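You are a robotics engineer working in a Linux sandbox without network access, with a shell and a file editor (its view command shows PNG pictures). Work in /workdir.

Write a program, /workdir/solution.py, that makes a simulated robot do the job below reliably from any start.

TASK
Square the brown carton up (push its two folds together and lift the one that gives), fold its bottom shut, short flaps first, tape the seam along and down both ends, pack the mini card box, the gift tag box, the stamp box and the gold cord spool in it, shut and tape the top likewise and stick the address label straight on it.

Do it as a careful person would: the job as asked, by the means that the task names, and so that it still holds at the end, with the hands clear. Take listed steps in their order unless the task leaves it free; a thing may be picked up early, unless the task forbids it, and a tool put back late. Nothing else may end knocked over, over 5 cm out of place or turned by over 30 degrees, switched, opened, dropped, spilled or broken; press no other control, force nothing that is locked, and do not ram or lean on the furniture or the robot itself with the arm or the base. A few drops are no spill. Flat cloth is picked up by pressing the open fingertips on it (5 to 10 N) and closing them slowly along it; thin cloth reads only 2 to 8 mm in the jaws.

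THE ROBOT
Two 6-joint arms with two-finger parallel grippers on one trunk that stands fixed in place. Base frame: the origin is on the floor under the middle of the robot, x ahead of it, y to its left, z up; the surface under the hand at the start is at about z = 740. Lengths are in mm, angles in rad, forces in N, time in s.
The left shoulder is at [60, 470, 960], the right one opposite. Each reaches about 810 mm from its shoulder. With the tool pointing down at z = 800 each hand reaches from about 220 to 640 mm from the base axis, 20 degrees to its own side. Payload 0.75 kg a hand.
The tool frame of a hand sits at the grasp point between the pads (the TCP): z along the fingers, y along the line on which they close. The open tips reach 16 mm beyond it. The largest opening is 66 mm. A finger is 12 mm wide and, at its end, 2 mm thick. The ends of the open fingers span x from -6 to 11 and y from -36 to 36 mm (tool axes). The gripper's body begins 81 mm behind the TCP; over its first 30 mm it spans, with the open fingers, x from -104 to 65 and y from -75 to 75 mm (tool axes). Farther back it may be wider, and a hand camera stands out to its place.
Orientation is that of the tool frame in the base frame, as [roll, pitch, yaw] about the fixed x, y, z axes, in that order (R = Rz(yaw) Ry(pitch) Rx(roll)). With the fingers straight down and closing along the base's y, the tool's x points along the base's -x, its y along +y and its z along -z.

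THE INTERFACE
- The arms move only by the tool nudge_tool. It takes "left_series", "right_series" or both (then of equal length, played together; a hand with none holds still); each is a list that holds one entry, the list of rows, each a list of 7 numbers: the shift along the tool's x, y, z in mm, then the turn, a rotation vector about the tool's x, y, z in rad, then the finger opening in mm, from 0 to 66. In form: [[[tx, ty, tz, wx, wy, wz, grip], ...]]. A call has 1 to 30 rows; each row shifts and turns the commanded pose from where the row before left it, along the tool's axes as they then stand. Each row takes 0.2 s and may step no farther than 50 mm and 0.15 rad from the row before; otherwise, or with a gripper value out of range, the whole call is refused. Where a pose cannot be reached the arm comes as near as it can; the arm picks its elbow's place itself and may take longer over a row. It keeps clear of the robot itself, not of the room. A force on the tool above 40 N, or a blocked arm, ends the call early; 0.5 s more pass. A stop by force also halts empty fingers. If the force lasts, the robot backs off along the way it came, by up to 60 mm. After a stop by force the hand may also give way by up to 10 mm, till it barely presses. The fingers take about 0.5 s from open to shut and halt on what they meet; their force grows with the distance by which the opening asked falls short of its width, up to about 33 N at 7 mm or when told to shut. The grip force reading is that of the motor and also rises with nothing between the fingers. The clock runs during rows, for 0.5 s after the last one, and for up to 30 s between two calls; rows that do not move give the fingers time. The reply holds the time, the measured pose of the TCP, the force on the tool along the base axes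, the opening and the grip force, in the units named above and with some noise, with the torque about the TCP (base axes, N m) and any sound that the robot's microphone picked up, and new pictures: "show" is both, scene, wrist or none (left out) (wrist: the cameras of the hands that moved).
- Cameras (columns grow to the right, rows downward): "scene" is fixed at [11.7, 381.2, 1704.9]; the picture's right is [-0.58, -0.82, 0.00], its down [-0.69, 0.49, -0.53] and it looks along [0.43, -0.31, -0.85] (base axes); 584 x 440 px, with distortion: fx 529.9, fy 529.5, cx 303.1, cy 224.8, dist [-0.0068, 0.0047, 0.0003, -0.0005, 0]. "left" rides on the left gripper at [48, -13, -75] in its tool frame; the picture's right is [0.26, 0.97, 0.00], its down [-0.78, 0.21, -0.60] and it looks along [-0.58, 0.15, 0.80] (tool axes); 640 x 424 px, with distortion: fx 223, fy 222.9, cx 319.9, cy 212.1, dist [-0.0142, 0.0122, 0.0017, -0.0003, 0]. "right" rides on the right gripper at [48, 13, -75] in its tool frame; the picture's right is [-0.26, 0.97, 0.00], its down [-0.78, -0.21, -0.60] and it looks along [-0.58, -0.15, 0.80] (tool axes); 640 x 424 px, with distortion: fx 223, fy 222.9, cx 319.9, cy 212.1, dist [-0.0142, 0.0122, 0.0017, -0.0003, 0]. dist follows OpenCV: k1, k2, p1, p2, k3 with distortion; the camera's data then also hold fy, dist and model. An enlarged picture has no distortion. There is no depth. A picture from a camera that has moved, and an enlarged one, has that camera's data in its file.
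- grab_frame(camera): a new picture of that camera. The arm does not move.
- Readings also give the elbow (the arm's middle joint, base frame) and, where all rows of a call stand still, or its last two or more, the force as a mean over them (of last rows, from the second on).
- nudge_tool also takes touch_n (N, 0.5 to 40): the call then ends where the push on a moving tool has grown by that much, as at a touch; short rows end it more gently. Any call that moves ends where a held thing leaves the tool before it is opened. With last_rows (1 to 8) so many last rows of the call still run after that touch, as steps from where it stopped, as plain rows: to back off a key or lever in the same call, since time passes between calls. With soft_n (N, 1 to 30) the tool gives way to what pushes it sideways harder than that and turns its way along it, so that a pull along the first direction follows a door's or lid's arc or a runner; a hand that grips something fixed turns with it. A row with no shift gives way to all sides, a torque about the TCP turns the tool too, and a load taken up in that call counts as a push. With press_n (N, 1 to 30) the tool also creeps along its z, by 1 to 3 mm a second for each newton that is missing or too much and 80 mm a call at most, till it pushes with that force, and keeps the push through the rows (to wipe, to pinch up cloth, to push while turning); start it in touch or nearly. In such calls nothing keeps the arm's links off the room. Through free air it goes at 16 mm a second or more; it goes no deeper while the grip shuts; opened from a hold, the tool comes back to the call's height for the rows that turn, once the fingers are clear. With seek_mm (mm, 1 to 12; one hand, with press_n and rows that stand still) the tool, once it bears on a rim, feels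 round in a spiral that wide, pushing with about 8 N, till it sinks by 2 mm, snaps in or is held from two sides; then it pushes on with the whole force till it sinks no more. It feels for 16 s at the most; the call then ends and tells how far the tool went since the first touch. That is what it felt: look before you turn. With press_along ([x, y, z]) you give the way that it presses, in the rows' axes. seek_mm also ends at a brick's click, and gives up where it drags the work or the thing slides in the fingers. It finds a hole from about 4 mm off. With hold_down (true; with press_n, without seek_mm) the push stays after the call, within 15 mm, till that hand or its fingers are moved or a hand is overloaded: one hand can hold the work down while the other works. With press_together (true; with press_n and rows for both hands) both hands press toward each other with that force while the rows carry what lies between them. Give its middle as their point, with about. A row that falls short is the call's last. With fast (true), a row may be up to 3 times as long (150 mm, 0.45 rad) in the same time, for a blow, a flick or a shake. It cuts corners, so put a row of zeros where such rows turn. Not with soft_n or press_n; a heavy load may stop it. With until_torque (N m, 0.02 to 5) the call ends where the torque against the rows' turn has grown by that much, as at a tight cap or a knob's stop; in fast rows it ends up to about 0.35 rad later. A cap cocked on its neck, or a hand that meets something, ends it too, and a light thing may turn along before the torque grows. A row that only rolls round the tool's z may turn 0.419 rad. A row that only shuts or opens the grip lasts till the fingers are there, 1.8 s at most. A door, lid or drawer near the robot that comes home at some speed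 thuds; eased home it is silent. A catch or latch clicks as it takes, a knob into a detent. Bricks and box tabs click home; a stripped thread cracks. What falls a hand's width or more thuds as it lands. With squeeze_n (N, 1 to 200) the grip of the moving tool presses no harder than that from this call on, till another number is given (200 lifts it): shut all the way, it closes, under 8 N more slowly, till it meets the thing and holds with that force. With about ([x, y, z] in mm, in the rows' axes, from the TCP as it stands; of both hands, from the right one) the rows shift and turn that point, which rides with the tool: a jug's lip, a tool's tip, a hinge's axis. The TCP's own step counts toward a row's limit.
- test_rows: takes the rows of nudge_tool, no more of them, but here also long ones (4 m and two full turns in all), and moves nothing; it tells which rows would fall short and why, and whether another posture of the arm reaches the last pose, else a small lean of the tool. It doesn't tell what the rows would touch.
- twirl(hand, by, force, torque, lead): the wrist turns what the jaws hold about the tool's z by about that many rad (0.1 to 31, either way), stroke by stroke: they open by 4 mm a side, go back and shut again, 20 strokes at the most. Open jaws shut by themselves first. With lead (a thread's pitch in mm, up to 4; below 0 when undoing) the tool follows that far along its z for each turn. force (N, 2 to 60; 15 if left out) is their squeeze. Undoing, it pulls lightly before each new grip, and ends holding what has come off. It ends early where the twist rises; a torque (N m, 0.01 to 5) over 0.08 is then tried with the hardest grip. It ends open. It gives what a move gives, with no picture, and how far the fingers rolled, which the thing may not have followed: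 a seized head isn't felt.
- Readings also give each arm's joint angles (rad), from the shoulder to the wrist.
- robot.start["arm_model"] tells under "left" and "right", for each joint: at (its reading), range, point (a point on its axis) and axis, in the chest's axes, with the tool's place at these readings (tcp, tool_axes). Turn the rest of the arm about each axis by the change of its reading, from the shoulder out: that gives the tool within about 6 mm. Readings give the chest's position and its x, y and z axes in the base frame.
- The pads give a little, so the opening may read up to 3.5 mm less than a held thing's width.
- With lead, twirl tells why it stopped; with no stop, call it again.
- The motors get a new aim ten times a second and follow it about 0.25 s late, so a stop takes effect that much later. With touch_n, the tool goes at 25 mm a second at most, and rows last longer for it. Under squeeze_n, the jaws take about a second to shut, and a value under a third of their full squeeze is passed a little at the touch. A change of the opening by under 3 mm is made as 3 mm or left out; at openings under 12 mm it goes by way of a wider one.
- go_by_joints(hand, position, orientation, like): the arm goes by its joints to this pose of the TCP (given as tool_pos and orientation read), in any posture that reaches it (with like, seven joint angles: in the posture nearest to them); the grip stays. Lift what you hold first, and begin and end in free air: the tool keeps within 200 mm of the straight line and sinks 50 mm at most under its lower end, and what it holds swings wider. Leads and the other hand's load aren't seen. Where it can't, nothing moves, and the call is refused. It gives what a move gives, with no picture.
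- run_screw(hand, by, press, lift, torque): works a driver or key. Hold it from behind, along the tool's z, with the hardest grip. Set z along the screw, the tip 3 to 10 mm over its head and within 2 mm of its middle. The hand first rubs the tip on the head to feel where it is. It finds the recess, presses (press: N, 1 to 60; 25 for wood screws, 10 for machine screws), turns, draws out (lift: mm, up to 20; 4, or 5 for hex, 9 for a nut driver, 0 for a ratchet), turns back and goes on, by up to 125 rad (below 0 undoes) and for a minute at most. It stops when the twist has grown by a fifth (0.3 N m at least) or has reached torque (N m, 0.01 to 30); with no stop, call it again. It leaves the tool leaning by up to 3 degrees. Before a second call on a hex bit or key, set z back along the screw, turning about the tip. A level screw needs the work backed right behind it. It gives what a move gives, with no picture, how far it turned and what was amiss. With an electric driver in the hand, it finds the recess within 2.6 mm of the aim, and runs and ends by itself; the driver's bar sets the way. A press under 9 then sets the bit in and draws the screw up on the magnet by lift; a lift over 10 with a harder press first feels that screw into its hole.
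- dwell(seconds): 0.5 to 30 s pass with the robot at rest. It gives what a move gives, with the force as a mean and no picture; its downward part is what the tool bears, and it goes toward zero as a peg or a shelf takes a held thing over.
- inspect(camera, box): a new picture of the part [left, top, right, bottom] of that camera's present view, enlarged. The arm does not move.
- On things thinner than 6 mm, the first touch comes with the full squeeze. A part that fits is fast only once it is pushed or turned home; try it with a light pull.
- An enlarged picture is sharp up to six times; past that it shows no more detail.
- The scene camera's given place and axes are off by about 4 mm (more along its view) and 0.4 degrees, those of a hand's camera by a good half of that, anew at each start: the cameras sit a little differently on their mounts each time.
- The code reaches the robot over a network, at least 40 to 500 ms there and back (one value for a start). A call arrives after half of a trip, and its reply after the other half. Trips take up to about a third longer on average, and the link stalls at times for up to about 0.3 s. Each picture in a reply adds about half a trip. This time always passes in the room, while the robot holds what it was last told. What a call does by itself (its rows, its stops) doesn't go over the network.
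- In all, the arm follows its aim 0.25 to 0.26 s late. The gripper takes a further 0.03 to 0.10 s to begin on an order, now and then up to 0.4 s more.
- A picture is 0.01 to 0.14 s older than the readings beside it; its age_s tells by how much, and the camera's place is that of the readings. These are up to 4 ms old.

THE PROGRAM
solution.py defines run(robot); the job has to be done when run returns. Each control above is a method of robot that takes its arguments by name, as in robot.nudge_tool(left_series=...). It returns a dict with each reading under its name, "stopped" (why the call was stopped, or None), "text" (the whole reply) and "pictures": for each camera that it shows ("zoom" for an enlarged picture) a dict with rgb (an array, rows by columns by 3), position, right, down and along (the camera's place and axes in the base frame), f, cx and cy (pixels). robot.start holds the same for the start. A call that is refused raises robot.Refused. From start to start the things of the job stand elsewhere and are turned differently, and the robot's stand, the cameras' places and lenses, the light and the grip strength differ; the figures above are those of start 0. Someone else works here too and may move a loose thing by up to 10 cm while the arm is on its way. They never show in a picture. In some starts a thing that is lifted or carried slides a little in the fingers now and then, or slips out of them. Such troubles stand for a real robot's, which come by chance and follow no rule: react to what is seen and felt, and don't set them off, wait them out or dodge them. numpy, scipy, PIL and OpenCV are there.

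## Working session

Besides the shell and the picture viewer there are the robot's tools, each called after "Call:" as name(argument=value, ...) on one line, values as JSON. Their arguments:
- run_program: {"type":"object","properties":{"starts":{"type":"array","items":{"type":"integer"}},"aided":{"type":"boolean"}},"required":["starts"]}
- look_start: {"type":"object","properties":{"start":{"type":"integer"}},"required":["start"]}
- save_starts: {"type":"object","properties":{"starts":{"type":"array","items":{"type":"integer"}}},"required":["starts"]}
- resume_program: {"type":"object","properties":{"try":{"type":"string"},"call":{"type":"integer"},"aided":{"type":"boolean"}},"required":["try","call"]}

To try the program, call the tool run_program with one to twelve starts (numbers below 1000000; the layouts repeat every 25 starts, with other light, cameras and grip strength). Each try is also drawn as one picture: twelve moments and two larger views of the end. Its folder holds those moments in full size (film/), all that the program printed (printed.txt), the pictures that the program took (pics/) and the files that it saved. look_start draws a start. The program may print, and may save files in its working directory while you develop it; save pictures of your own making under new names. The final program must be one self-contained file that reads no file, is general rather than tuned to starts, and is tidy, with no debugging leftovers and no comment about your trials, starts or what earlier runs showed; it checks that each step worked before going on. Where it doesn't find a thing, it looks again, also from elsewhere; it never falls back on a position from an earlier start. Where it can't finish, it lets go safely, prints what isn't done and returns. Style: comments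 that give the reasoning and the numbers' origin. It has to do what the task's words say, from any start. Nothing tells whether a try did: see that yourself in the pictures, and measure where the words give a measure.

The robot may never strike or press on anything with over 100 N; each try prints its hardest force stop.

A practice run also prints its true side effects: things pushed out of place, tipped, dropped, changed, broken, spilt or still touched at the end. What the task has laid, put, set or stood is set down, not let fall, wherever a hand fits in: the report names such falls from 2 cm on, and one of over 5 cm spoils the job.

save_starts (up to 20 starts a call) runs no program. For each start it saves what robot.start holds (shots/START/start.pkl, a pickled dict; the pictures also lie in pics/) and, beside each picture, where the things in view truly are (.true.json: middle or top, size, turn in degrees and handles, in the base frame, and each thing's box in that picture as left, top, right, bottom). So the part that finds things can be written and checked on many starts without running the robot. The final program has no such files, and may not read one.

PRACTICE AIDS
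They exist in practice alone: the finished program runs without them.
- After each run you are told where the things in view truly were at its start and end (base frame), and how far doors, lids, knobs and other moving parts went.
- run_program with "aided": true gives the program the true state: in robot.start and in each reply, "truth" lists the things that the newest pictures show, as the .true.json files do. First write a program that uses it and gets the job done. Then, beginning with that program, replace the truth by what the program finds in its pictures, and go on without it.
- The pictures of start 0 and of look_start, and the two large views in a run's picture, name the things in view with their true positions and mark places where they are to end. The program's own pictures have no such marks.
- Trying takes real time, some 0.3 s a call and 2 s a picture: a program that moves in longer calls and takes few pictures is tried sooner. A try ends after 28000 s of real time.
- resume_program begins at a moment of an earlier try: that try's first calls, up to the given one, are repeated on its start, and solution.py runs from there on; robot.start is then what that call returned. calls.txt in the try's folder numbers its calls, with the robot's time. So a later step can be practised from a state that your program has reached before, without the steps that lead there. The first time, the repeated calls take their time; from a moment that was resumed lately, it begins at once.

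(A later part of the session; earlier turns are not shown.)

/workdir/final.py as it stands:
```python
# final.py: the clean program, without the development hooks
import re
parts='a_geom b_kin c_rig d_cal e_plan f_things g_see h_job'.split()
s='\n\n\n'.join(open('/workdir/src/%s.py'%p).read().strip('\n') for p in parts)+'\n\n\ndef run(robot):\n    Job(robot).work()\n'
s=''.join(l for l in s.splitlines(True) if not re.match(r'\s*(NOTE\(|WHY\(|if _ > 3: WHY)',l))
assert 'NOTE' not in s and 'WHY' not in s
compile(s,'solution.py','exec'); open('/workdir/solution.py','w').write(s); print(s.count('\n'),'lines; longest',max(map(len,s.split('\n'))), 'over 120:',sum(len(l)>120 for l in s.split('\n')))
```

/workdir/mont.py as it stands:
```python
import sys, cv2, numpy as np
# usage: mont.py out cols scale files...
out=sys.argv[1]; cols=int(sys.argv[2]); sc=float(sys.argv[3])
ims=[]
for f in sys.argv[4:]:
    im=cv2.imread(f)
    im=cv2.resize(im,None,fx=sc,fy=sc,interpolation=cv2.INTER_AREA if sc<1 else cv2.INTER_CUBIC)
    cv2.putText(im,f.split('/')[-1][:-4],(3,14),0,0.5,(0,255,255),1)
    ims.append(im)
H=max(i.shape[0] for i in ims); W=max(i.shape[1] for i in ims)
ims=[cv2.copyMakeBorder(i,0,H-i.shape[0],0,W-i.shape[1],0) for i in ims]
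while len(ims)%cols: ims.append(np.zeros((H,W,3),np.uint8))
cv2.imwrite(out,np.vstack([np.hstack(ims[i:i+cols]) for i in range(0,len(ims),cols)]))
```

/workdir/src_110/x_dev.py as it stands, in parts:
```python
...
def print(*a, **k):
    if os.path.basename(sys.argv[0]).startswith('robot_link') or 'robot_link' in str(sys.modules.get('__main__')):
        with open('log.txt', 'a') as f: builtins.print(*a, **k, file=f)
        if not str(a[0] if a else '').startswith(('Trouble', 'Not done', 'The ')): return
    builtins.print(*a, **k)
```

```bash
cd /workdir; cat src/f_things.py; cat src/x_main.py; cat src/x_truth.py; cat src/x_exp.py
```

```text
# ---------------------------------------------------------------------------
# The things. Their sizes were measured in enlarged pictures.
# ---------------------------------------------------------------------------
BOARD = 3.5                     # the carton's thickness
LONG, SHORT, FLAP = 220.0, 160.0, 80.0
FLAT = 2 * DEG                  # skew of the carton as it comes
WALL_HALF = (47.0, 50.5)        # half height of the short walls and of the long ones, whose flaps shut on top


class Carton:
    """Four walls round the z axis of the frame T: 0 and 2 are the short ones, at +x and -x, 1 and 3 the long ones.

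    skew is the angle between neighbouring walls (90 degrees when square). folds[end, wall] is how far a flap is
    folded in, and taped[end] whether tape lies on that end. End 0 is at +z, and is always the end being worked on.
    """

    def __init__(self, T, skew, folds, taped=(False, False)):
        self.T, self.skew, self.folds, self.taped = T, skew, np.array(folds, float), taped

    def but(self, T=None, skew=None, folds=None, taped=None):
        """A copy with these changes; folds (new angles by wall) and taped are those of end 0."""
        other = Carton(self.T if T is None else T, self.skew if skew is None else skew, self.folds,
                       self.taped if taped is None else (taped, self.taped[1]))
        for wall, angle in (folds or {}).items():
            other.folds[0, wall] = angle
        return other

    def upended(self):
        """The same carton with its ends' numbers swapped, by half a turn of the frame about x."""
        return Carton(self.T @ pose(R=rx(np.pi)), np.pi - self.skew, self.folds[::-1][:, [0, 3, 2, 1]],
                      self.taped[::-1])

    def sheared(self, skew, held):
        """The carton at another skew, with this wall where it was."""
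        other = self.but(skew=skew)
        return other.but(T=self.wall(held) @ inv(other.wall(held)) @ other.T)

    def wall(self, i):
        """Frame in the middle of a wall's board: x points outward, y along the wall."""
        R = rz((self.skew - np.pi / 2, np.pi / 2)[i % 2] + np.pi * (i // 2))
        middle = (LONG / 2 * X, SHORT / 2 * level(self.skew))[i % 2] * (1, -1)[i // 2]
        return self.T @ pose(middle + R[:, 0] * BOARD / 2, R)

    def flap(self, i, angle=None, end=0):
        """Frame in the middle of a flap's fold: x points out of its outer face, z to its free edge."""
        angle = self.folds[end, i] if angle is None else angle
        return self.wall(i) @ pose(R=rx(np.pi * end)) @ pose(WALL_HALF[i % 2] * Z, ry(-angle))

    def walls(self):
        return [(self.wall(i), np.array([BOARD / 2, (SHORT, LONG)[i % 2] / 2, WALL_HALF[i % 2]])) for i in range(4)]

    def plate(self, i, angle=None, end=0, length=FLAP):
        half = (SHORT, LONG)[i % 2] / 2 - BOARD
        return box(self.flap(i, angle, end), [-BOARD / 2, -half, 0], [BOARD / 2, half, length])

    def boxes(self, stub=None):
        """Walls and flaps. stub names the flap of end 0 that a hand works on; of this only the inner half counts."""
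        return self.walls() + [self.plate(i, None, end, FLAP / (1 + (end == 0 and i == stub)))
                               for i in range(4) for end in (0, 1)]

    def solids(self):
        """All that shows edges. The tape is 48 mm wide and reaches halfway down the walls."""
        x, z = LONG / 2 + BOARD + 0.3, WALL_HALF[1] + BOARD + 0.3
        return self.boxes() + [box(self.T, [-x, -24, 0], [x, 24, sign * z])
                               for taped, sign in zip(self.taped, (1, -1)) if taped]

    def thing(self):
        """The carton as a rigid Thing, in a level frame at its middle."""
        solids = placed(pose(-self.T[:3, 3]), self.solids())
        walls = np.array([T[:3, 3] for T, _ in solids[:4]])
        return Thing(solids, {"brown": walls}, solids, self.T[2, 3] - TABLE, ASKEW)

    def carried(self, F):
        """The carton when that level frame has gone to F."""
        return self.but(T=F @ pose(R=self.T[:3, :3]))

    def outline(self):
        return box_corners(self.boxes())

    def middle(self):
        """Middle of gravity."""
        plates = self.boxes()
        return np.average([T[:3, 3] for T, _ in plates], 0, [half.prod() for _, half in plates])

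    def floor(self):
        """Frame on the table under the wall that the carton lies on: x along it, y toward the top flaps."""
        return pose([*self.wall(3)[:2, 3], TABLE], rz(heading(self.T[:3, 0])))

    def on_table(self, clear=0.0):
        return self.but(T=shifted(self.T, (TABLE + clear - self.outline()[:, 2].min()) * Z))

    def mishaps(self):
        """What the carton may have become when a step went wrong: sheared, or toppled over one of its sides."""
        sheared = [self.but(skew=skew * DEG) for skew in (2, 14, 28, 44, 60, 76, 92, 108, 124) if not any(self.taped)]
        toppled = [self.but(T=self.T @ pose(R=rot(axis * sign * np.pi / 2))) for axis in np.eye(3)
                   for sign in (1, -1) if abs(self.T[2, :3] @ axis) < 0.5]
        return [carton.on_table() for carton in sheared + toppled]


def lying_carton(floor, skew, folds=np.zeros((2, 4))):
    """The carton on a long wall, bottom flaps toward the robot."""
    middle = SHORT / 2 * np.array([np.cos(skew), 0, np.sin(skew)]) + BOARD * Z
    return Carton(floor @ pose(middle, rx(np.pi / 2)), skew, folds)


# The tape gun's frame: origin in the middle of its roller, x from the handle to the roller, z along the roller,
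# upward as it lies on its side.
ROLLER = 11.8                               # radius
GUN_HEIGHT = 30.0                           # of its frame above the table
GUN_ROLL = np.array([-104.5, 58.5, 0])      # middle of the roll of tape
GUN_MIDDLE = np.array([-120.0, 50, 0])      # middle of gravity
GUN_TIP = np.array([-182.0, 31, -16])       # where the fingertips go
GUN_HELD = np.array([-182.0, 31, -5])       # where the pads then bear
GUN_HAND_ROOM = box(HERE, [-205, 0, -30], [-160, 78, 250])      # what the hand needs over the handle of the lying gun


def gun_balls():
    """As hand_balls, in the gun's frame; the roller itself is left out, since it is meant to touch."""
    rim = [(*(GUN_ROLL + 40 * level(a))[:2], z, 15, 6) for a in np.arange(8) * np.pi / 4 for z in (-15, 14)]
    return np.array(rim + [(x, 31, 0, 19, 8) for x in (-200, -230, -260, -285)]
                    + [(-38, 12, z, 16, 2) for z in (-14, 10)], float)


def gun_grip(tilt):
    """The hand takes the handle just behind the roll, where the weight twists the grip least, leaning forward
    (degrees)."""
    return tip_pose(GUN_TIP + [0.7 * tilt, 0, 0], axes(ry(-tilt * DEG) @ -Z, y=-Y))


def gun_pose(roller, elevation, way):
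    """The gun upright, with its handle pointing along `way` and raised by the elevation (degrees)."""
    return pose(roller, axes(np.cross(Z, way), x=-np.cos(elevation * DEG) * way - np.sin(elevation * DEG) * Z))


# Size of each of the goods, and its place in the carton: toward the left arm, across and above the floor. They
# are piled up at one end, so that the short flap at the other end has room to be creased.
GOODS = {"mini card box": ((120, 56, 34), (34, 38, 0)), "gift tag box": ((104, 54, 28), (36, -38, 0)),
         "stamp box": ((70, 48, 30), (35, 38, 34)), "gold cord spool": ((46, 46, 34), (35, -38, 28))}
ON_GOODS = 108      # degrees at which the other short flap comes to lie on the pile
ON_SIDE = pose([-17, 0, 23], ry(np.pi / 2))     # the spool's frame when it lies on its side, from under its middle


def good_balls(size):
    """As hand_balls, in the frame on the middle of a good's foot."""
    r = size[2] / 2
    return np.array([(x * (size[0] / 2 - r + 3), y * (size[1] / 2 - r + 3), r, r, 4)
                     for x in (-1, 0, 1) for y in (-1, 1)])


# The label's frame, and the feeder's, lies on the middle of the edge that sticks out, with x along the label.
LABEL = (114.0, 76.0)
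PINCH = np.array([13.0, 0, 0])      # where it is held; some 22 mm of it stick out
DROOP = 21 * DEG                    # by how much its far end bends down when it is held level


def hanging_label(F, droop):
    """The edges of the label that is pinched in the frame F, bent like a beam under its own weight, and the frame of
    its free end."""
    edges, length, half = [], (LABEL[0] - PINCH[0]) / 4, LABEL[1] / 2
    for bend in np.diff(1 - (1 - np.array([0, 1, 3, 5, 7]) / 8) ** 3):
        F = F @ pose(R=ry(bend * droop)) @ pose(length * X)
        edges += [box(F, [-length, y, 0], [0, y, 0.2]) for y in (-half, half)]
    return edges + [box(F, [0, -half, 0], [0, half, 0.2])], F


# A thing in its own frame: the solids whose edges show, points on it by their colour, the boxes to keep clear of,
# the frame's height above the table, and the turns (degrees) that are tried in a search for it.
Thing = namedtuple("Thing", "solids patches bulk height turns")
ASKEW, ANY_WAY = range(-42, 43, 7), range(0, 180, 10)


def grid(xs, ys, z):
    return np.array([(x, y, z) for x in xs for y in ys], float)


def ring(middle, radius):
    return np.array([middle + radius * level(a) for a in np.arange(10) * np.pi / 5])


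def box_model(name, colour):
    """One of the boxes; the tray's floor is 4 mm above the table."""
    x, y, z = GOODS[name][0]
    body = [box(HERE, [-x / 2, -y / 2, 0], [x / 2, y / 2, z])]
    lid = grid(np.linspace(8 - x / 2, x / 2 - 8, 6), np.linspace(8 - y / 2, y / 2 - 8, 4), z)
    return Thing(body, {colour: lid}, body, 4, ANY_WAY)


def spool_model():
    """Two flanges, the cord between them and the bore."""
    solids = [cylinder(HERE, *sizes) for sizes in ((23, 32, 34), (23, 0, 2), (20, 2, 32), (3.5, 30, 34.2))]
    return box_model("gold cord spool", "brown")._replace(solids=solids, turns=[0])


def lying_spool_model():
    """The spool on its side, with its axis along x."""
    spool, flanges = spool_model(), at(ON_SIDE, np.r_[ring(0 * Z, 14), ring(34 * Z, 14)])
    return Thing(placed(ON_SIDE, spool.solids), {"brown": flanges}, placed(ON_SIDE, spool.bulk), 2, ANY_WAY)


def tray_model():
    """Its colour shows only along the rim, round the goods."""
    body = [box(HERE, [-95, -135, 0], [95, 135, 7])]
    rim = np.r_[grid((-84, 84), range(-120, 121, 30), 5), grid(range(-60, 61, 30), (-126, 126), 5)]
    return Thing(body, {"grey": rim}, body, 0, ANY_WAY)


def gun_model():
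    """The roll of tape on its red hub, the roller and the red handle."""
    solids = [cylinder(pose(GUN_ROLL), *sizes) for sizes in ((53.5, -24, 24), (36.5, 20, 25), (14, 20, 28))]
    solids += [cylinder(HERE, ROLLER, -25, 25), box(HERE, [-299, 20.5, -15], [-164, 41.5, 13])]
    patches = {"red": np.r_[ring(GUN_ROLL + 25 * Z, 25), grid(range(-290, -170, 12), [31], 10)],
               "amber": ring(GUN_ROLL + 24 * Z, 46)}
    bulk = [box(pose(GUN_ROLL, rz(a * DEG)), [-54, -22, -30], [54, 22, 28]) for a in (0, 45, 90, 135)]
    bulk += [box(HERE, [-60, -14, -30], [13, 40, 26]), box(HERE, [-302, 19, -19], [-140, 43, 17])]
    return Thing(solids, patches, bulk, GUN_HEIGHT, ASKEW)


def label_model():
    """The label as it lies on the shut carton."""
    sheet = box(HERE, [0, -LABEL[1] / 2, 0], [LABEL[0], LABEL[1] / 2, 0.3])
    paper = grid(np.linspace(6, LABEL[0] - 6, 6), (-33, -11, 11, 33), 0)
    return Thing([sheet], {"white": paper}, [], 2 * (WALL_HALF[1] + BOARD), ANY_WAY)


def feeder_model():
    """A dark block with the label on it."""
    label, body = label_model(), [box(HERE, [24, -60, -75], [142, 60, 0])]
    rim = np.r_[grid(range(45, 136, 18), (-50, 50), 0), grid([130], (-25, 0, 25), 0)]
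    return Thing(label.solids + body, label.patches | {"dark": rim}, body, 75, ASKEW)


THINGS = {"mini card box": box_model("mini card box", "blue"), "gift tag box": box_model("gift tag box", "green"),
          "stamp box": box_model("stamp box", "red"), "gold cord spool": spool_model(),
          "lying spool": lying_spool_model(), "tray": tray_model(), "tape gun": gun_model(), "label": label_model(),
          "label feeder": feeder_model()}
RESUME = []
STOP = None
def run(robot):
    instrument()
    job = restore_any(robot, RESUME) if RESUME else Job(Spy(robot))
    try: job.work()
    except Stop: pass

WALLS = ('right', 'back', 'left', 'front')
def sym(c, k):
    """the 4 relabelings of a carton (each is its own inverse)"""
    if k & 1: c = c.upended()
    if k & 2: c = Carton(c.T @ pose(R=rz(np.pi)), c.skew, c.folds[:, [2, 3, 0, 1]], c.taped)
    return c
def true_carton(guess, T):
    def res(x, c0):
        c = Carton(c0.T @ pose(x[:3], rot(x[3:6] / 100)), c0.skew + x[6] / 100, c0.folds); r = [x * 0.003]
        for i, w in enumerate(WALLS):
            t = T.get('brown carton' if i == 3 else 'brown carton %s wall' % w)
            if t: r.append(c.wall(i)[:3, 3] - t['centre'])
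            if t and 'axis' in t: r.append(30 * np.cross(c.T[:3, 2], t['axis']))
            if t and i in (0, 2): r.append([2 * (c.skew / DEG - t['now'])])
            if t and i == 1: r.append([2 * (180 - c.skew / DEG - t['now'])])
            for e, n in enumerate(('bottom', 'top')):
                t = T.get('brown carton %s %s flap' % (w, n))
                if t: r += [c.flap(i, end=e)[:3, 3] - t['pivot'], 0.5 * (at(c.flap(i, t['now'] * DEG, e), [0, 0, 40]) - t['centre'])]
        return np.concatenate(r)
    fits = [(least_squares(res, np.zeros(7), args=(sym(guess, k),), method='lm' if len(res(np.zeros(7), guess)) > 7 else 'trf'), k) for k in range(4)]
    f, k = min(fits, key=lambda f: f[0].cost + 1e-3 * (f[0].x ** 2).sum()); c0 = sym(guess, k); x = f.x
    c = Carton(c0.T @ pose(x[:3], rot(x[3:6] / 100)), c0.skew + x[6] / 100, c0.folds, c0.taped); seen = np.zeros((2, 4))
    for i, w in enumerate(WALLS):
        for e, n in enumerate(('bottom', 'top')):
            t = T.get('brown carton %s %s flap' % (w, n))
            if t: c.folds[e, i] = t['now'] * DEG; seen[e, i] = 1
    return sym(c, k), sym(Carton(c.T, c.skew, seen), k).folds, f.cost
def cstr(c, seen=np.ones((2, 4))):
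    f = lambda e: ','.join('%d' % round(a / DEG) if s else '?' for a, s in zip(c.folds[e], seen[e]))
    return 'K%s hd %.0f up%s skew %.0f F0[%s] F1[%s]' % (np.round(c.T[:3, 3]), heading(c.T[:3, 0]) / DEG, np.round(c.T[2, :3] / DEG), c.skew / DEG, f(0), f(1))
def TELL(job, label, guess=None, look=True):
    rig = job.rig
    if look: rig.look('scene')
    c, seen, cost = true_carton(guess or job.carton, rig.robot.fresh)
    s = '%s [%d] %s' % (label, rig.robot.n, cstr(c, seen)) + (' cost %.0f' % cost if cost > 12 else '')
    for h, a in rig.arms.items(): s += ' |%s d%s w%.0f' % (h[0], np.round(a.now[:3, 3] - a.aim[:3, 3]), a.width)
    print(re.sub(r'\.(?=[ \]])', '', re.sub(r' +', ' ', s)).replace('[ ', '[').replace('-0 ', '0 ').replace('-0]', '0]'))
    return c
def NOTE(*a):
    def f(v):
        if isinstance(v, np.ndarray) and v.shape == (3, 3): return 'z%s y%s' % (np.round(v[:, 2], 2), np.round(v[:, 1], 2))
        if isinstance(v, np.ndarray) and v.shape == (4, 4): return f(v[:3, :3])
        if isinstance(v, tuple): return '(' + ','.join(f(u) for u in v) + ')'
        return '%.2f' % v if isinstance(v, float) else str(v)
    print('  ', *map(f, a))
def WHY(arm, poses, scenes, width=0.0):
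    Q = []
    for T in poses: Q.append(arm.solve(T))
    M, r, w = arm_balls(arm, Q, width); out = []
    for k, (m, q) in enumerate(zip(M, Q)):
        sc = scenes if isinstance(scenes, Obstacles) else scenes[k]
        s = r + w - sc.distance(m); i = s.argmax()
        if s[i] > 1 or strain(arm, q) > 0.3: out.append('#%d short %.0f ball%s at%s strain %.1f%s' % (k, s[i], np.round(at(inv(poses[k]), m[i])).astype(int), np.round(m[i]).astype(int), strain(arm, q), np.round(q / DEG).astype(int)))
    for o in out[:4]: print('      ', re.sub(' +', ' ', o))
def squeeze(s): return re.sub(r'\.(?=[ \]])', '', re.sub(' +', ' ', s)).replace('[ ', '[').replace('-0 ', '0 ').replace('-0]', '0]')
TRUE = {'tape gun': 'red tape gun', 'label feeder': 'address label', 'label': 'address label', 'tray': 'goods tray'}
def true_frame(n, T):
    t = T.get(TRUE.get(n, n))
    if t: return pose([*t['centre'][:2], TABLE + THINGS[n].height], rz(t['yaw'] * DEG)) @ (pose([139, -50, 0]) if 'gun' in n else pose(R=rz(np.pi / 2)) @ pose(-57 * X) if 'label' in n else HERE)
def instrument():
    def wrap_(name, after=None, before=None):
        f = getattr(Job, name)
        def g(job, *a, **k):
            if before: before(job, *a)
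            r = f(job, *a, **k)
            if after: after(job, r, *a)
            return r
        g.__name__ = name; setattr(Job, name, g)
    def record(job, S, *a):
        R = job.rig.robot; R.fresh = dict(R.since); fr = sys._getframe(2); kind = fr.f_code.co_name
        keep('see_%03d' % R.n, dict(kind=kind, views=[x.view for x in S], truth=R.fresh, job=job))
    def carton(job, r, *a):
        R = job.rig.robot; c = job.carton; out = 'carton [%d] %s' % (R.n, cstr(c).split(' F1')[0])
        if R.fresh:
            t, seen, cost = true_carton(c, R.fresh); e = np.linalg.norm(c.outline() - t.outline(), axis=1).max()
            out += ' err %.0f' % e + (' TRUE ' + cstr(t, seen) if e > 11 else '')
        print(squeeze(out))
    def located(job, r, hand, names, *a):
        out = 'located [%d]' % job.rig.robot.n
        for n in names:
            F, G = job.places[n], true_frame(n, job.rig.robot.fresh); out += ' %s %s %.0f' % (n[:5], np.round(F[:2, 3]), heading(F[:3, 0]) / DEG)
            if G is not None: out += ' e%s' % np.round(F[:3, 3] - G[:3, 3])
        print(squeeze(out))
    def gun(job, r, *a):
        G = inv(job.seam_frame()) @ job.rig.right.now @ inv(job.grip); out = '   roller [%d] %s axis %s w%.0f' % (job.rig.robot.n, np.round(G[:3, 3]), np.round(G[:3, 2] / DEG), job.rig.right.width)
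        g = job.rig.robot.fresh.get('red tape gun')
        if g: out += ' err %s' % np.round(at(G, [[-139, 50, -1], [-233, 33, -1]]) - at(inv(job.seam_frame()), [g['centre'], g['handles'][0]])).ravel()
        print(squeeze(out))
    def step(job, r, *a):
        R = job.rig.robot; keep('ck_%03d' % R.n, dict(job=job, n=R.n, truth=R.truth)); print('== %d %s %s' % (R.n, r[0].__name__, ' '.join(map(str, r[1:]))))
        if STOP and (r[0].__name__, job.carton and job.carton.taped[1]) == STOP: raise Stop
    wrap_('sights', record); wrap_('see_carton', carton); wrap_('seek_carton', carton); wrap_('hold_shut', carton); wrap_('locate', located); wrap_('see_held_gun', gun); wrap_('next_step', step)
class Stop(Exception): pass

def tail_lengths(S, c):
    top, end, D, out = WALL_HALF[1] + BOARD + 1, LONG / 2 + BOARD + 1, np.arange(6,92,4), ''
    for sg in (1,-1):
      places=np.array([(sg*end,0,top-down) for down in D]); across=np.array([[-4,4,-42,42]]*len(places))
      P=at(c.T,(places[:,None]+across[...,None]*Y).reshape(-1,3))
      for s in S:
        toward = at(inv(c.T), s.view.eye) - places
        if (sg*toward[:,0]>0.25*np.linalg.norm(toward,axis=1))[0] and s.shows(P)[:12].all():
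            t=s.tones(P); y=(t@[1,0,-1]).reshape(-1,4); q=y[:,:2].min(1)-y[:,2:].mean(1)
            out+=' %s %.2f %d'%('far' if sg>0 else 'near',q[2:6].min(),D[q>0.5*q[2:8].max()].max() if q[2:8].max()>.1 else 0); break
    return out
def tip(p,z,x=None,y=None): return tip_pose(p,axes(z,x=x,y=y))
def gunpose(p,eps,t=-X):
    a=np.cross(Z,t); return pose(p,axes(a,x=-(np.cos(eps*DEG)*t+np.sin(eps*DEG)*Z)))
def gerr(job):
    rig=job.rig; g=gun_truth(rig); G=rig.right.now@inv(job.grip)
    if g:
        c,h=at(inv(G),g['centre']),at(inv(G),g['handles'][0]); d=c-h
        print('      gun err',np.round(c-[-142,48.5,-1]),'swivel %.1f pry %.1f'%(np.arctan2(d[2],d[0])/DEG,np.arctan2(d[1],d[0])/DEG-10.25),'roller',np.round(G[:3,3]))
def gfix(job,look=False,take=True):
    rig=job.rig
    if look: rig.look('scene')
    g=gun_truth(rig)
    if not g: print('no gun'); return
    H=rig.right.now; P=at(inv(H),[g['centre'],g['handles'][0]]); P0=np.array([[-142,48.5,-1],[-236,33,-1]]); g0=gun_grip(0)
    def f(x):
        G=inv(g0)@pose(x[:3])@turn_about(GUN_HELD,[0,x[3]/100,x[4]/100]); return G
    x=least_squares(lambda x:np.r_[(at(f(x),P0)-P).ravel(),x[:3]*.1],np.zeros(5)).x
    job.grip=inv(f(x)) if take else job.grip; c=job.carton; far=c.T[:3,0]*np.sign(c.T[0,0]); F=pose(c.T[:3,3],axes(Z,x=far)); G=inv(F)@H@f(x)
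    print('      gun t%.0f'%rig.robot.t,np.round(x[:3]),'swivel %.1f pry %.1f'%(-x[3]/100/DEG,x[4]/100/DEG),'roller',np.round(G[:3,3]),'axis',np.round(G[:3,2]/DEG),'elev %.0f'%(np.arctan2(-G[2,0],G[0,0])/DEG),'F',rig.right.force)

def tracer(job, when, snap, step=3):
    """split plays into pieces and call snap() after each while when() holds"""
    rig = job.rig; play = rig.play
    def spy(joints, **o):
        if not when(): return play(joints, **o)
        n = len(next(iter(joints.values())))
        for k in range(0, n, step):
            if not play({h: q[k:k + step] for h, q in joints.items()}, **o): return False
            snap()
        return True
    rig.play = spy
def sheet(ims, cols, size=(320, 240), name='a'):
    ims = [cv2.resize(i, size, interpolation=cv2.INTER_AREA)[..., ::-1] for i in ims]; ims += [ims[0] * 0] * (-len(ims) % cols)
    cv2.imwrite('/workdir/v/%s.png' % name, np.vstack([np.hstack(ims[i:i + cols]) for i in range(0, len(ims), cols)]))
```

```bash
cd /workdir; cat probe.py; sed -n 218,240p runs/114_start274/log.txt | cut -c1-220; echo ----; grep -n "" runs/114_start289/log.txt | tail -75 | cut -c1-220
```

```text
def run(robot):
    s = robot.start
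    for h in ("left", "right"):
        print(h, s[h + "_tool_pos"], s[h + "_orientation"], s[h + "_ft_force"])
    for c in ("left", "right"):
        robot.grab_frame(camera=c)
    robot.inspect(camera="scene", box=[190, 100, 350, 220])
   held gun 0.86 [ 2.  -0.3 -0.8  0.3  0.  -2.3]
 roller [424] [15 1 21] axis [0 -57 0] w22 err [5 2 -4 6 2 -4]
   pick hold the carton left 0.23 z[-0.36 -0.65 -0.67] y[ 0.01  0.71 -0.7 ]
   lay (26,11.80) [29.  1.  9.]
   [call 431] heard: rip, rip
   lay (-40,11.80) [-33.   2.   9.]
   [call 432] heard: rip, rip
   lay (-110,11.80) [-113.   -2.    4.]
   held gun 0.84 [-1.9  1.   1.2  0.3 -0.5  1.4]
 roller [436] [-142 -2 3] axis [-1 -57 0] w22 err [8 3 -1 7 4 0]
   lay (-125.30,-25) [-111.   -0.  -15.]
   [call 440] heard: rip
   lay (-125.30,-25) [-96.  -0.   8.]
   lay (-125.30,-43) [-93.   1.  -2.]
   [call 444] heard: snap
   pick look left 0.10 (112,46,0)
   pick look right 0.27 (-68,30,0)
   [call 455] heard: thud
   fit -75.25 0.12
   seek 0.26
   strip 121.15 111.16
   strip 35.65 17.42
   seek 0.45
----
160:       #2 short 4 ball[ 8 62 -86] at[ 455 -496 863] strain 0.0[ -13 34 101 -116 -74 -11]
161:   grasp tape gun [ 1. -1.  1.] [ 2. -1.  3.]
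162:   grasp tape gun [-1.  1. -1.] [2. 0. 2.]
163:   held gun 0.60 [  3.7  -2.7 -13.    1.6  -9.8  -0.5]
164: roller [263] [147 -17 34] axis [1 -57 9] w22 err [2 -9 -3 3 -16 -1]
165:   held gun 0.75 [ 0.4 -0.3 -8.2 -1.9 -4.7 -0.8]
166: roller [267] [143 -5 -10] axis [3 -57 3] w22 err [2 -3 -5 3 -3 -5]
167:   [call 270] heard: rip
168:   lay (125.30,-42) [114.  -2. -33.]
169:   [call 271] heard: rip
170:   lay (125.30,-42) [ 91.  -1. -17.]
171:   [call 272] heard: rip
172:   lay (125.30,-5) [86. -1. 16.]
173:   held gun 0.82 [ 2.6  0.5 -2.1 -0.4 -7.5  1.9]
174: roller [276] [113 -19 22] axis [2 -57 7] w22 err [3 -2 -3 4 -1 -4]
175:   lay (96,11.80) [99. -1.  8.]
176:   [call 280] heard: rip
177:   lay (88,11.80) [102.  -1.   8.]
178:   [call 281] heard: rip, rip
179:   lay (20,11.80) [29. -1.  9.]
180:   held gun 0.86 [-0.7  1.1 -2.3  0.1 -0.6 -1.4]
181: roller [286] [17 -3 20] axis [0 -57 1] w22 err [4 1 -2 5 2 -2]
182:   pick hold the carton left 0.24 z[-0.29 -0.68 -0.67] y[-0.1   0.72 -0.69]
183:   lay (26,11.80) [27.  1. 10.]
184:   [call 293] heard: rip, rip
185:   lay (-40,11.80) [-37.   0.  11.]
186:   [call 294] heard: rip, rip
187:   lay (-110,11.80) [-111.    0.   10.]
188:   held gun 0.86 [ 0.6  1.1  2.5  0.1 -0.3  1. ]
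189: roller [298] [-142 -3 0] axis [0 -57 -1] w22 err [6 -1 3 6 -1 5]
190:   [call 303] heard: rip
191:   lay (-125.30,-25) [-121.   -1.  -13.]
192:   lay (-125.30,-25) [-106.    0.    9.]
193:   [call 305] heard: rip
194:   lay (-125.30,-43) [-106.    1.   -2.]
195:   [call 309] heard: snap
196:   [call 312] right hand out of reach, approached as far as the arm can: row 19 (row 19: joint 5 at its end (1 is at the shoulder); short by 19.0 mm and 0.035 rad)
197:A move ended early: out of reach.
198:Trouble: a move did not run through.
199:   ['seal', 'put_back', 'travel', 'ran']
200:   strip 163.47 198.77
201:   strip 163.51 198.79
202:   strip 163.45 198.78
203:   strip 163.50 198.77
204:   seek 0.77
205:carton [320] K[414 -25 872] hd -34 up[-1 -1 57] skew 88 F0[90,90,90,90] err 6
206:   [call 321] right hand out of reach, approached as far as the arm can: row 4 (row 4: joint 5 at its end (1 is at the shoulder); short by 40.0 mm and 0.07 rad)
207:A move ended early: out of reach.
208:Trouble: a move did not run through.
209:   ['recover', 'put_back', 'travel', 'ran']
210:   strip 203.24 244.06
211:   strip 203.43 244.07
212:   seek 0.78
213:carton [328] K[415 -24 871] hd -34 up[-1 -1 57] skew 88 F0[90,90,90,90] err 5
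214:   [call 329] right hand out of reach, approached as far as the arm can: row 1 (row 1: joint 5 at its end (1 is at the shoulder); short by 25.0 mm and 0.035 rad)
215:A move ended early: out of reach.
216:Trouble: a move did not run through.
217:   ['recover', 'put_back', 'travel', 'ran']
218:   strip 207.49 254.63
219:   strip 207.42 255.70
220:   seek 0.77
221:carton [336] K[415 -25 872] hd -34 up[0 -1 57] skew 88 F0[90,90,90,90] err 5
222:   [call 337] right hand out of reach, approached as far as the arm can: row 1 (row 1: joint 5 at its end (1 is at the shoulder); short by 26.0 mm and 0.035 rad)
223:A move ended early: out of reach.
224:Trouble: a move did not run through.
225:   ['recover', 'put_back', 'travel', 'ran']
226:   strip 209.18 257.17
227:   strip 209.13 257.16
228:   seek 0.77
229:carton [344] K[415 -25 872] hd -34 up[0 -1 57] skew 88 F0[90,90,90,90] err 6
230:   [call 345] right hand out of reach, approached as far as the arm can: row 1 (row 1: joint 5 at its end (1 is at the shoulder); short by 12.0 mm and 0.017 rad)
231:A move ended early: out of reach.
232:Trouble: a move did not run through.
233:   ['recover', 'put_back', 'travel', 'ran']
234:Not done: fold and tape the bottom, pack the mini card box, pack the gift tag box, pack the stamp box, pack the gold cord spool, shut and tape the top, stick the label on.
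```

```bash
cd /workdir; cat > probe.py <<'E'
def run(robot):
    s = robot.start
    for h in ("left", "right"):
        print(h, s[h + "_tool_pos"], s[h + "_orientation"], s[h + "_ft_force"])
    for c in ("left", "right", "scene"):
        r = robot.grab_frame(camera=c)
    print([(t["name"], t["centre"], t["yaw"], t["tilt"]) for t in r.get("truth", []) if t["name"] == "brown carton"])
    robot.inspect(camera="scene", box=[200, 110, 400, 260])
E
cp probe.py solution.py
```

```text
(no output)
```

Call:
resume_program(try="114_start274", call=453, aided=true)

```text
start 274: the program ran to its end; ended at 798 s after 4 calls; force stops 0; side effects: swap back bottom is still touched; picture: runs/115_start274/film.png
truly, at the start (base frame, mm): brown carton middle [464.0, 185.0, 742.0], turned -104.0 degrees; mini card box middle [605.0, 472.0, 761.0], turned -76.0 degrees; brown carton inside top [421.0, 196.0, 823.0], turned -104.0 degrees; gift tag box middle [518.0, 448.0, 758.0], turned -81.0 degrees; stamp box middle [422.0, 476.0, 759.0], turned -74.0 degrees; gold cord spool middle [442.0, 383.0, 761.0], turned 102.0 degrees; address label middle [426.0, -382.0, 815.0], turned -79.0 degrees; brown carton back bottom flap middle [336.0, 52.0, 751.0], turned to 0.0 degrees (shut 90.0, open 0.0); brown carton back wall middle [425.0, 30.0, 751.0], turned to 178.0 degrees (shut 90.0, open 0.0); brown carton right wall middle [417.0, 0.0, 745.0], turned to 2.0 degrees (shut 90.0, open 0.0); goods tray middle [517.0, 453.0, 745.0], turned -78.0 degrees; brown carton front bottom flap middle [375.0, 207.0, 742.0], turned to 0.0 degrees (shut 90.0, open 0.0); brown carton right top flap middle [502.0, -21.0, 745.0], turned to -0.0 degrees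 (shut 90.0, open 0.0); brown carton back top flap middle [513.0, 7.0, 751.0], turned to 0.0 degrees (shut 90.0, open 0.0); brown carton left bottom flap middle [387.0, 235.0, 748.0], turned to 0.0 degrees (shut 90.0, open 0.0); brown carton left wall middle [471.0, 214.0, 748.0], turned to 2.0 degrees (shut 90.0, open 0.0)
truly, at the end (base frame, mm): brown carton middle [365.0, -3.0, 880.0], turned -43.0 degrees; mini card box middle [605.0, 472.0, 761.0], turned -76.0 degrees; brown carton inside top [407.0, 54.0, 940.0], turned -43.0 degrees; gift tag box middle [518.0, 448.0, 758.0], turned -81.0 degrees; stamp box middle [422.0, 476.0, 759.0], turned -74.0 degrees; gold cord spool middle [442.0, 383.0, 761.0], turned 102.0 degrees; address label middle [426.0, -382.0, 815.0], turned -79.0 degrees; brown carton back bottom flap middle [437.0, 79.0, 955.0], turned to 90.3 degrees (shut 90.0, open 0.0); brown carton back wall middle [475.0, 112.0, 915.0], turned to 92.4 degrees (shut 90.0, open 0.0); brown carton right bottom flap middle [462.0, 5.0, 951.0], turned to 91.9 degrees (shut 90.0, open 0.0); brown carton front bottom flap middle [379.0, 23.0, 937.0], turned to 90.2 degrees (shut 90.0, open 0.0); brown carton left bottom flap middle [356.0, 99.0, 932.0], turned to 90.5 degrees (shut 90.0, open 0.0); brown carton right wall middle [501.0, -21.0, 912.0], turned to 87.6 degrees (shut 90.0, open 0.0); brown carton back top flap middle [497.0, 119.0, 826.0], turned to -0.7 degrees (shut 90.0, open 0.0); brown carton left wall middle [339.0, 130.0, 882.0], turned to 87.6 degrees (shut 90.0, open 0.0); brown carton right top flap middle [522.0, -16.0, 827.0], turned to -0.2 degrees (shut 90.0, open 0.0)
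truly, parts that move: brown carton back bottom flap turns from 90 (shut) to 0 (open) degrees: 0 at the start, -46.5 to 90.4 on the way, 90.3 at the end; brown carton back wall turns from 90 (shut) to 0 (open) degrees: 178 at the start, 45 to 178 on the way, 92.4 at the end; brown carton right wall turns from 90 (shut) to 0 (open) degrees: 2 at the start, 2 to 135 on the way, 87.6 at the end; brown carton front bottom flap turns from 90 (shut) to 0 (open) degrees: 0 at the start, -48.2 to 90.3 on the way, 90.2 at the end; brown carton right top flap turns from 90 (shut) to 0 (open) degrees: -0 at the start, -0.2 to -0 on the way, -0.2 at the end; brown carton back top flap turns from 90 (shut) to 0 (open) degrees: 0 at the start, -2.8 to 2.5 on the way, -0.7 at the end; brown carton left bottom flap turns from 90 (shut) to 0 (open) degrees: 0 at the start, 0 to 151.5 on the way, 90.5 at the end; brown carton left wall turns from 90 (shut) to 0 (open) degrees: 2 at the start, 2 to 135 on the way, 87.6 at the end
left [469.1, 85.8, 976.7] [-2.321, -0.276, 2.856] [-0.7, -0.4, -6.4]
right [391.4, -377.6, 1076.6] [2.623, 0.241, -3.089] [-6.8, 1.9, -4.1]
[('brown carton', [365.0, -3.0, 880.0], -43.0, 78)]
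```

```bash
cd /workdir; python3 final.py >/dev/null; ls runs/115_start274/pics; python3 mont.py v/b.png 2 1 runs/115_start274/pics/*.png
```

```text
500_left.json
500_left.png
501_right.json
501_right.png
502_scene.json
502_scene.png
503_zoom.json
503_zoom.png
```

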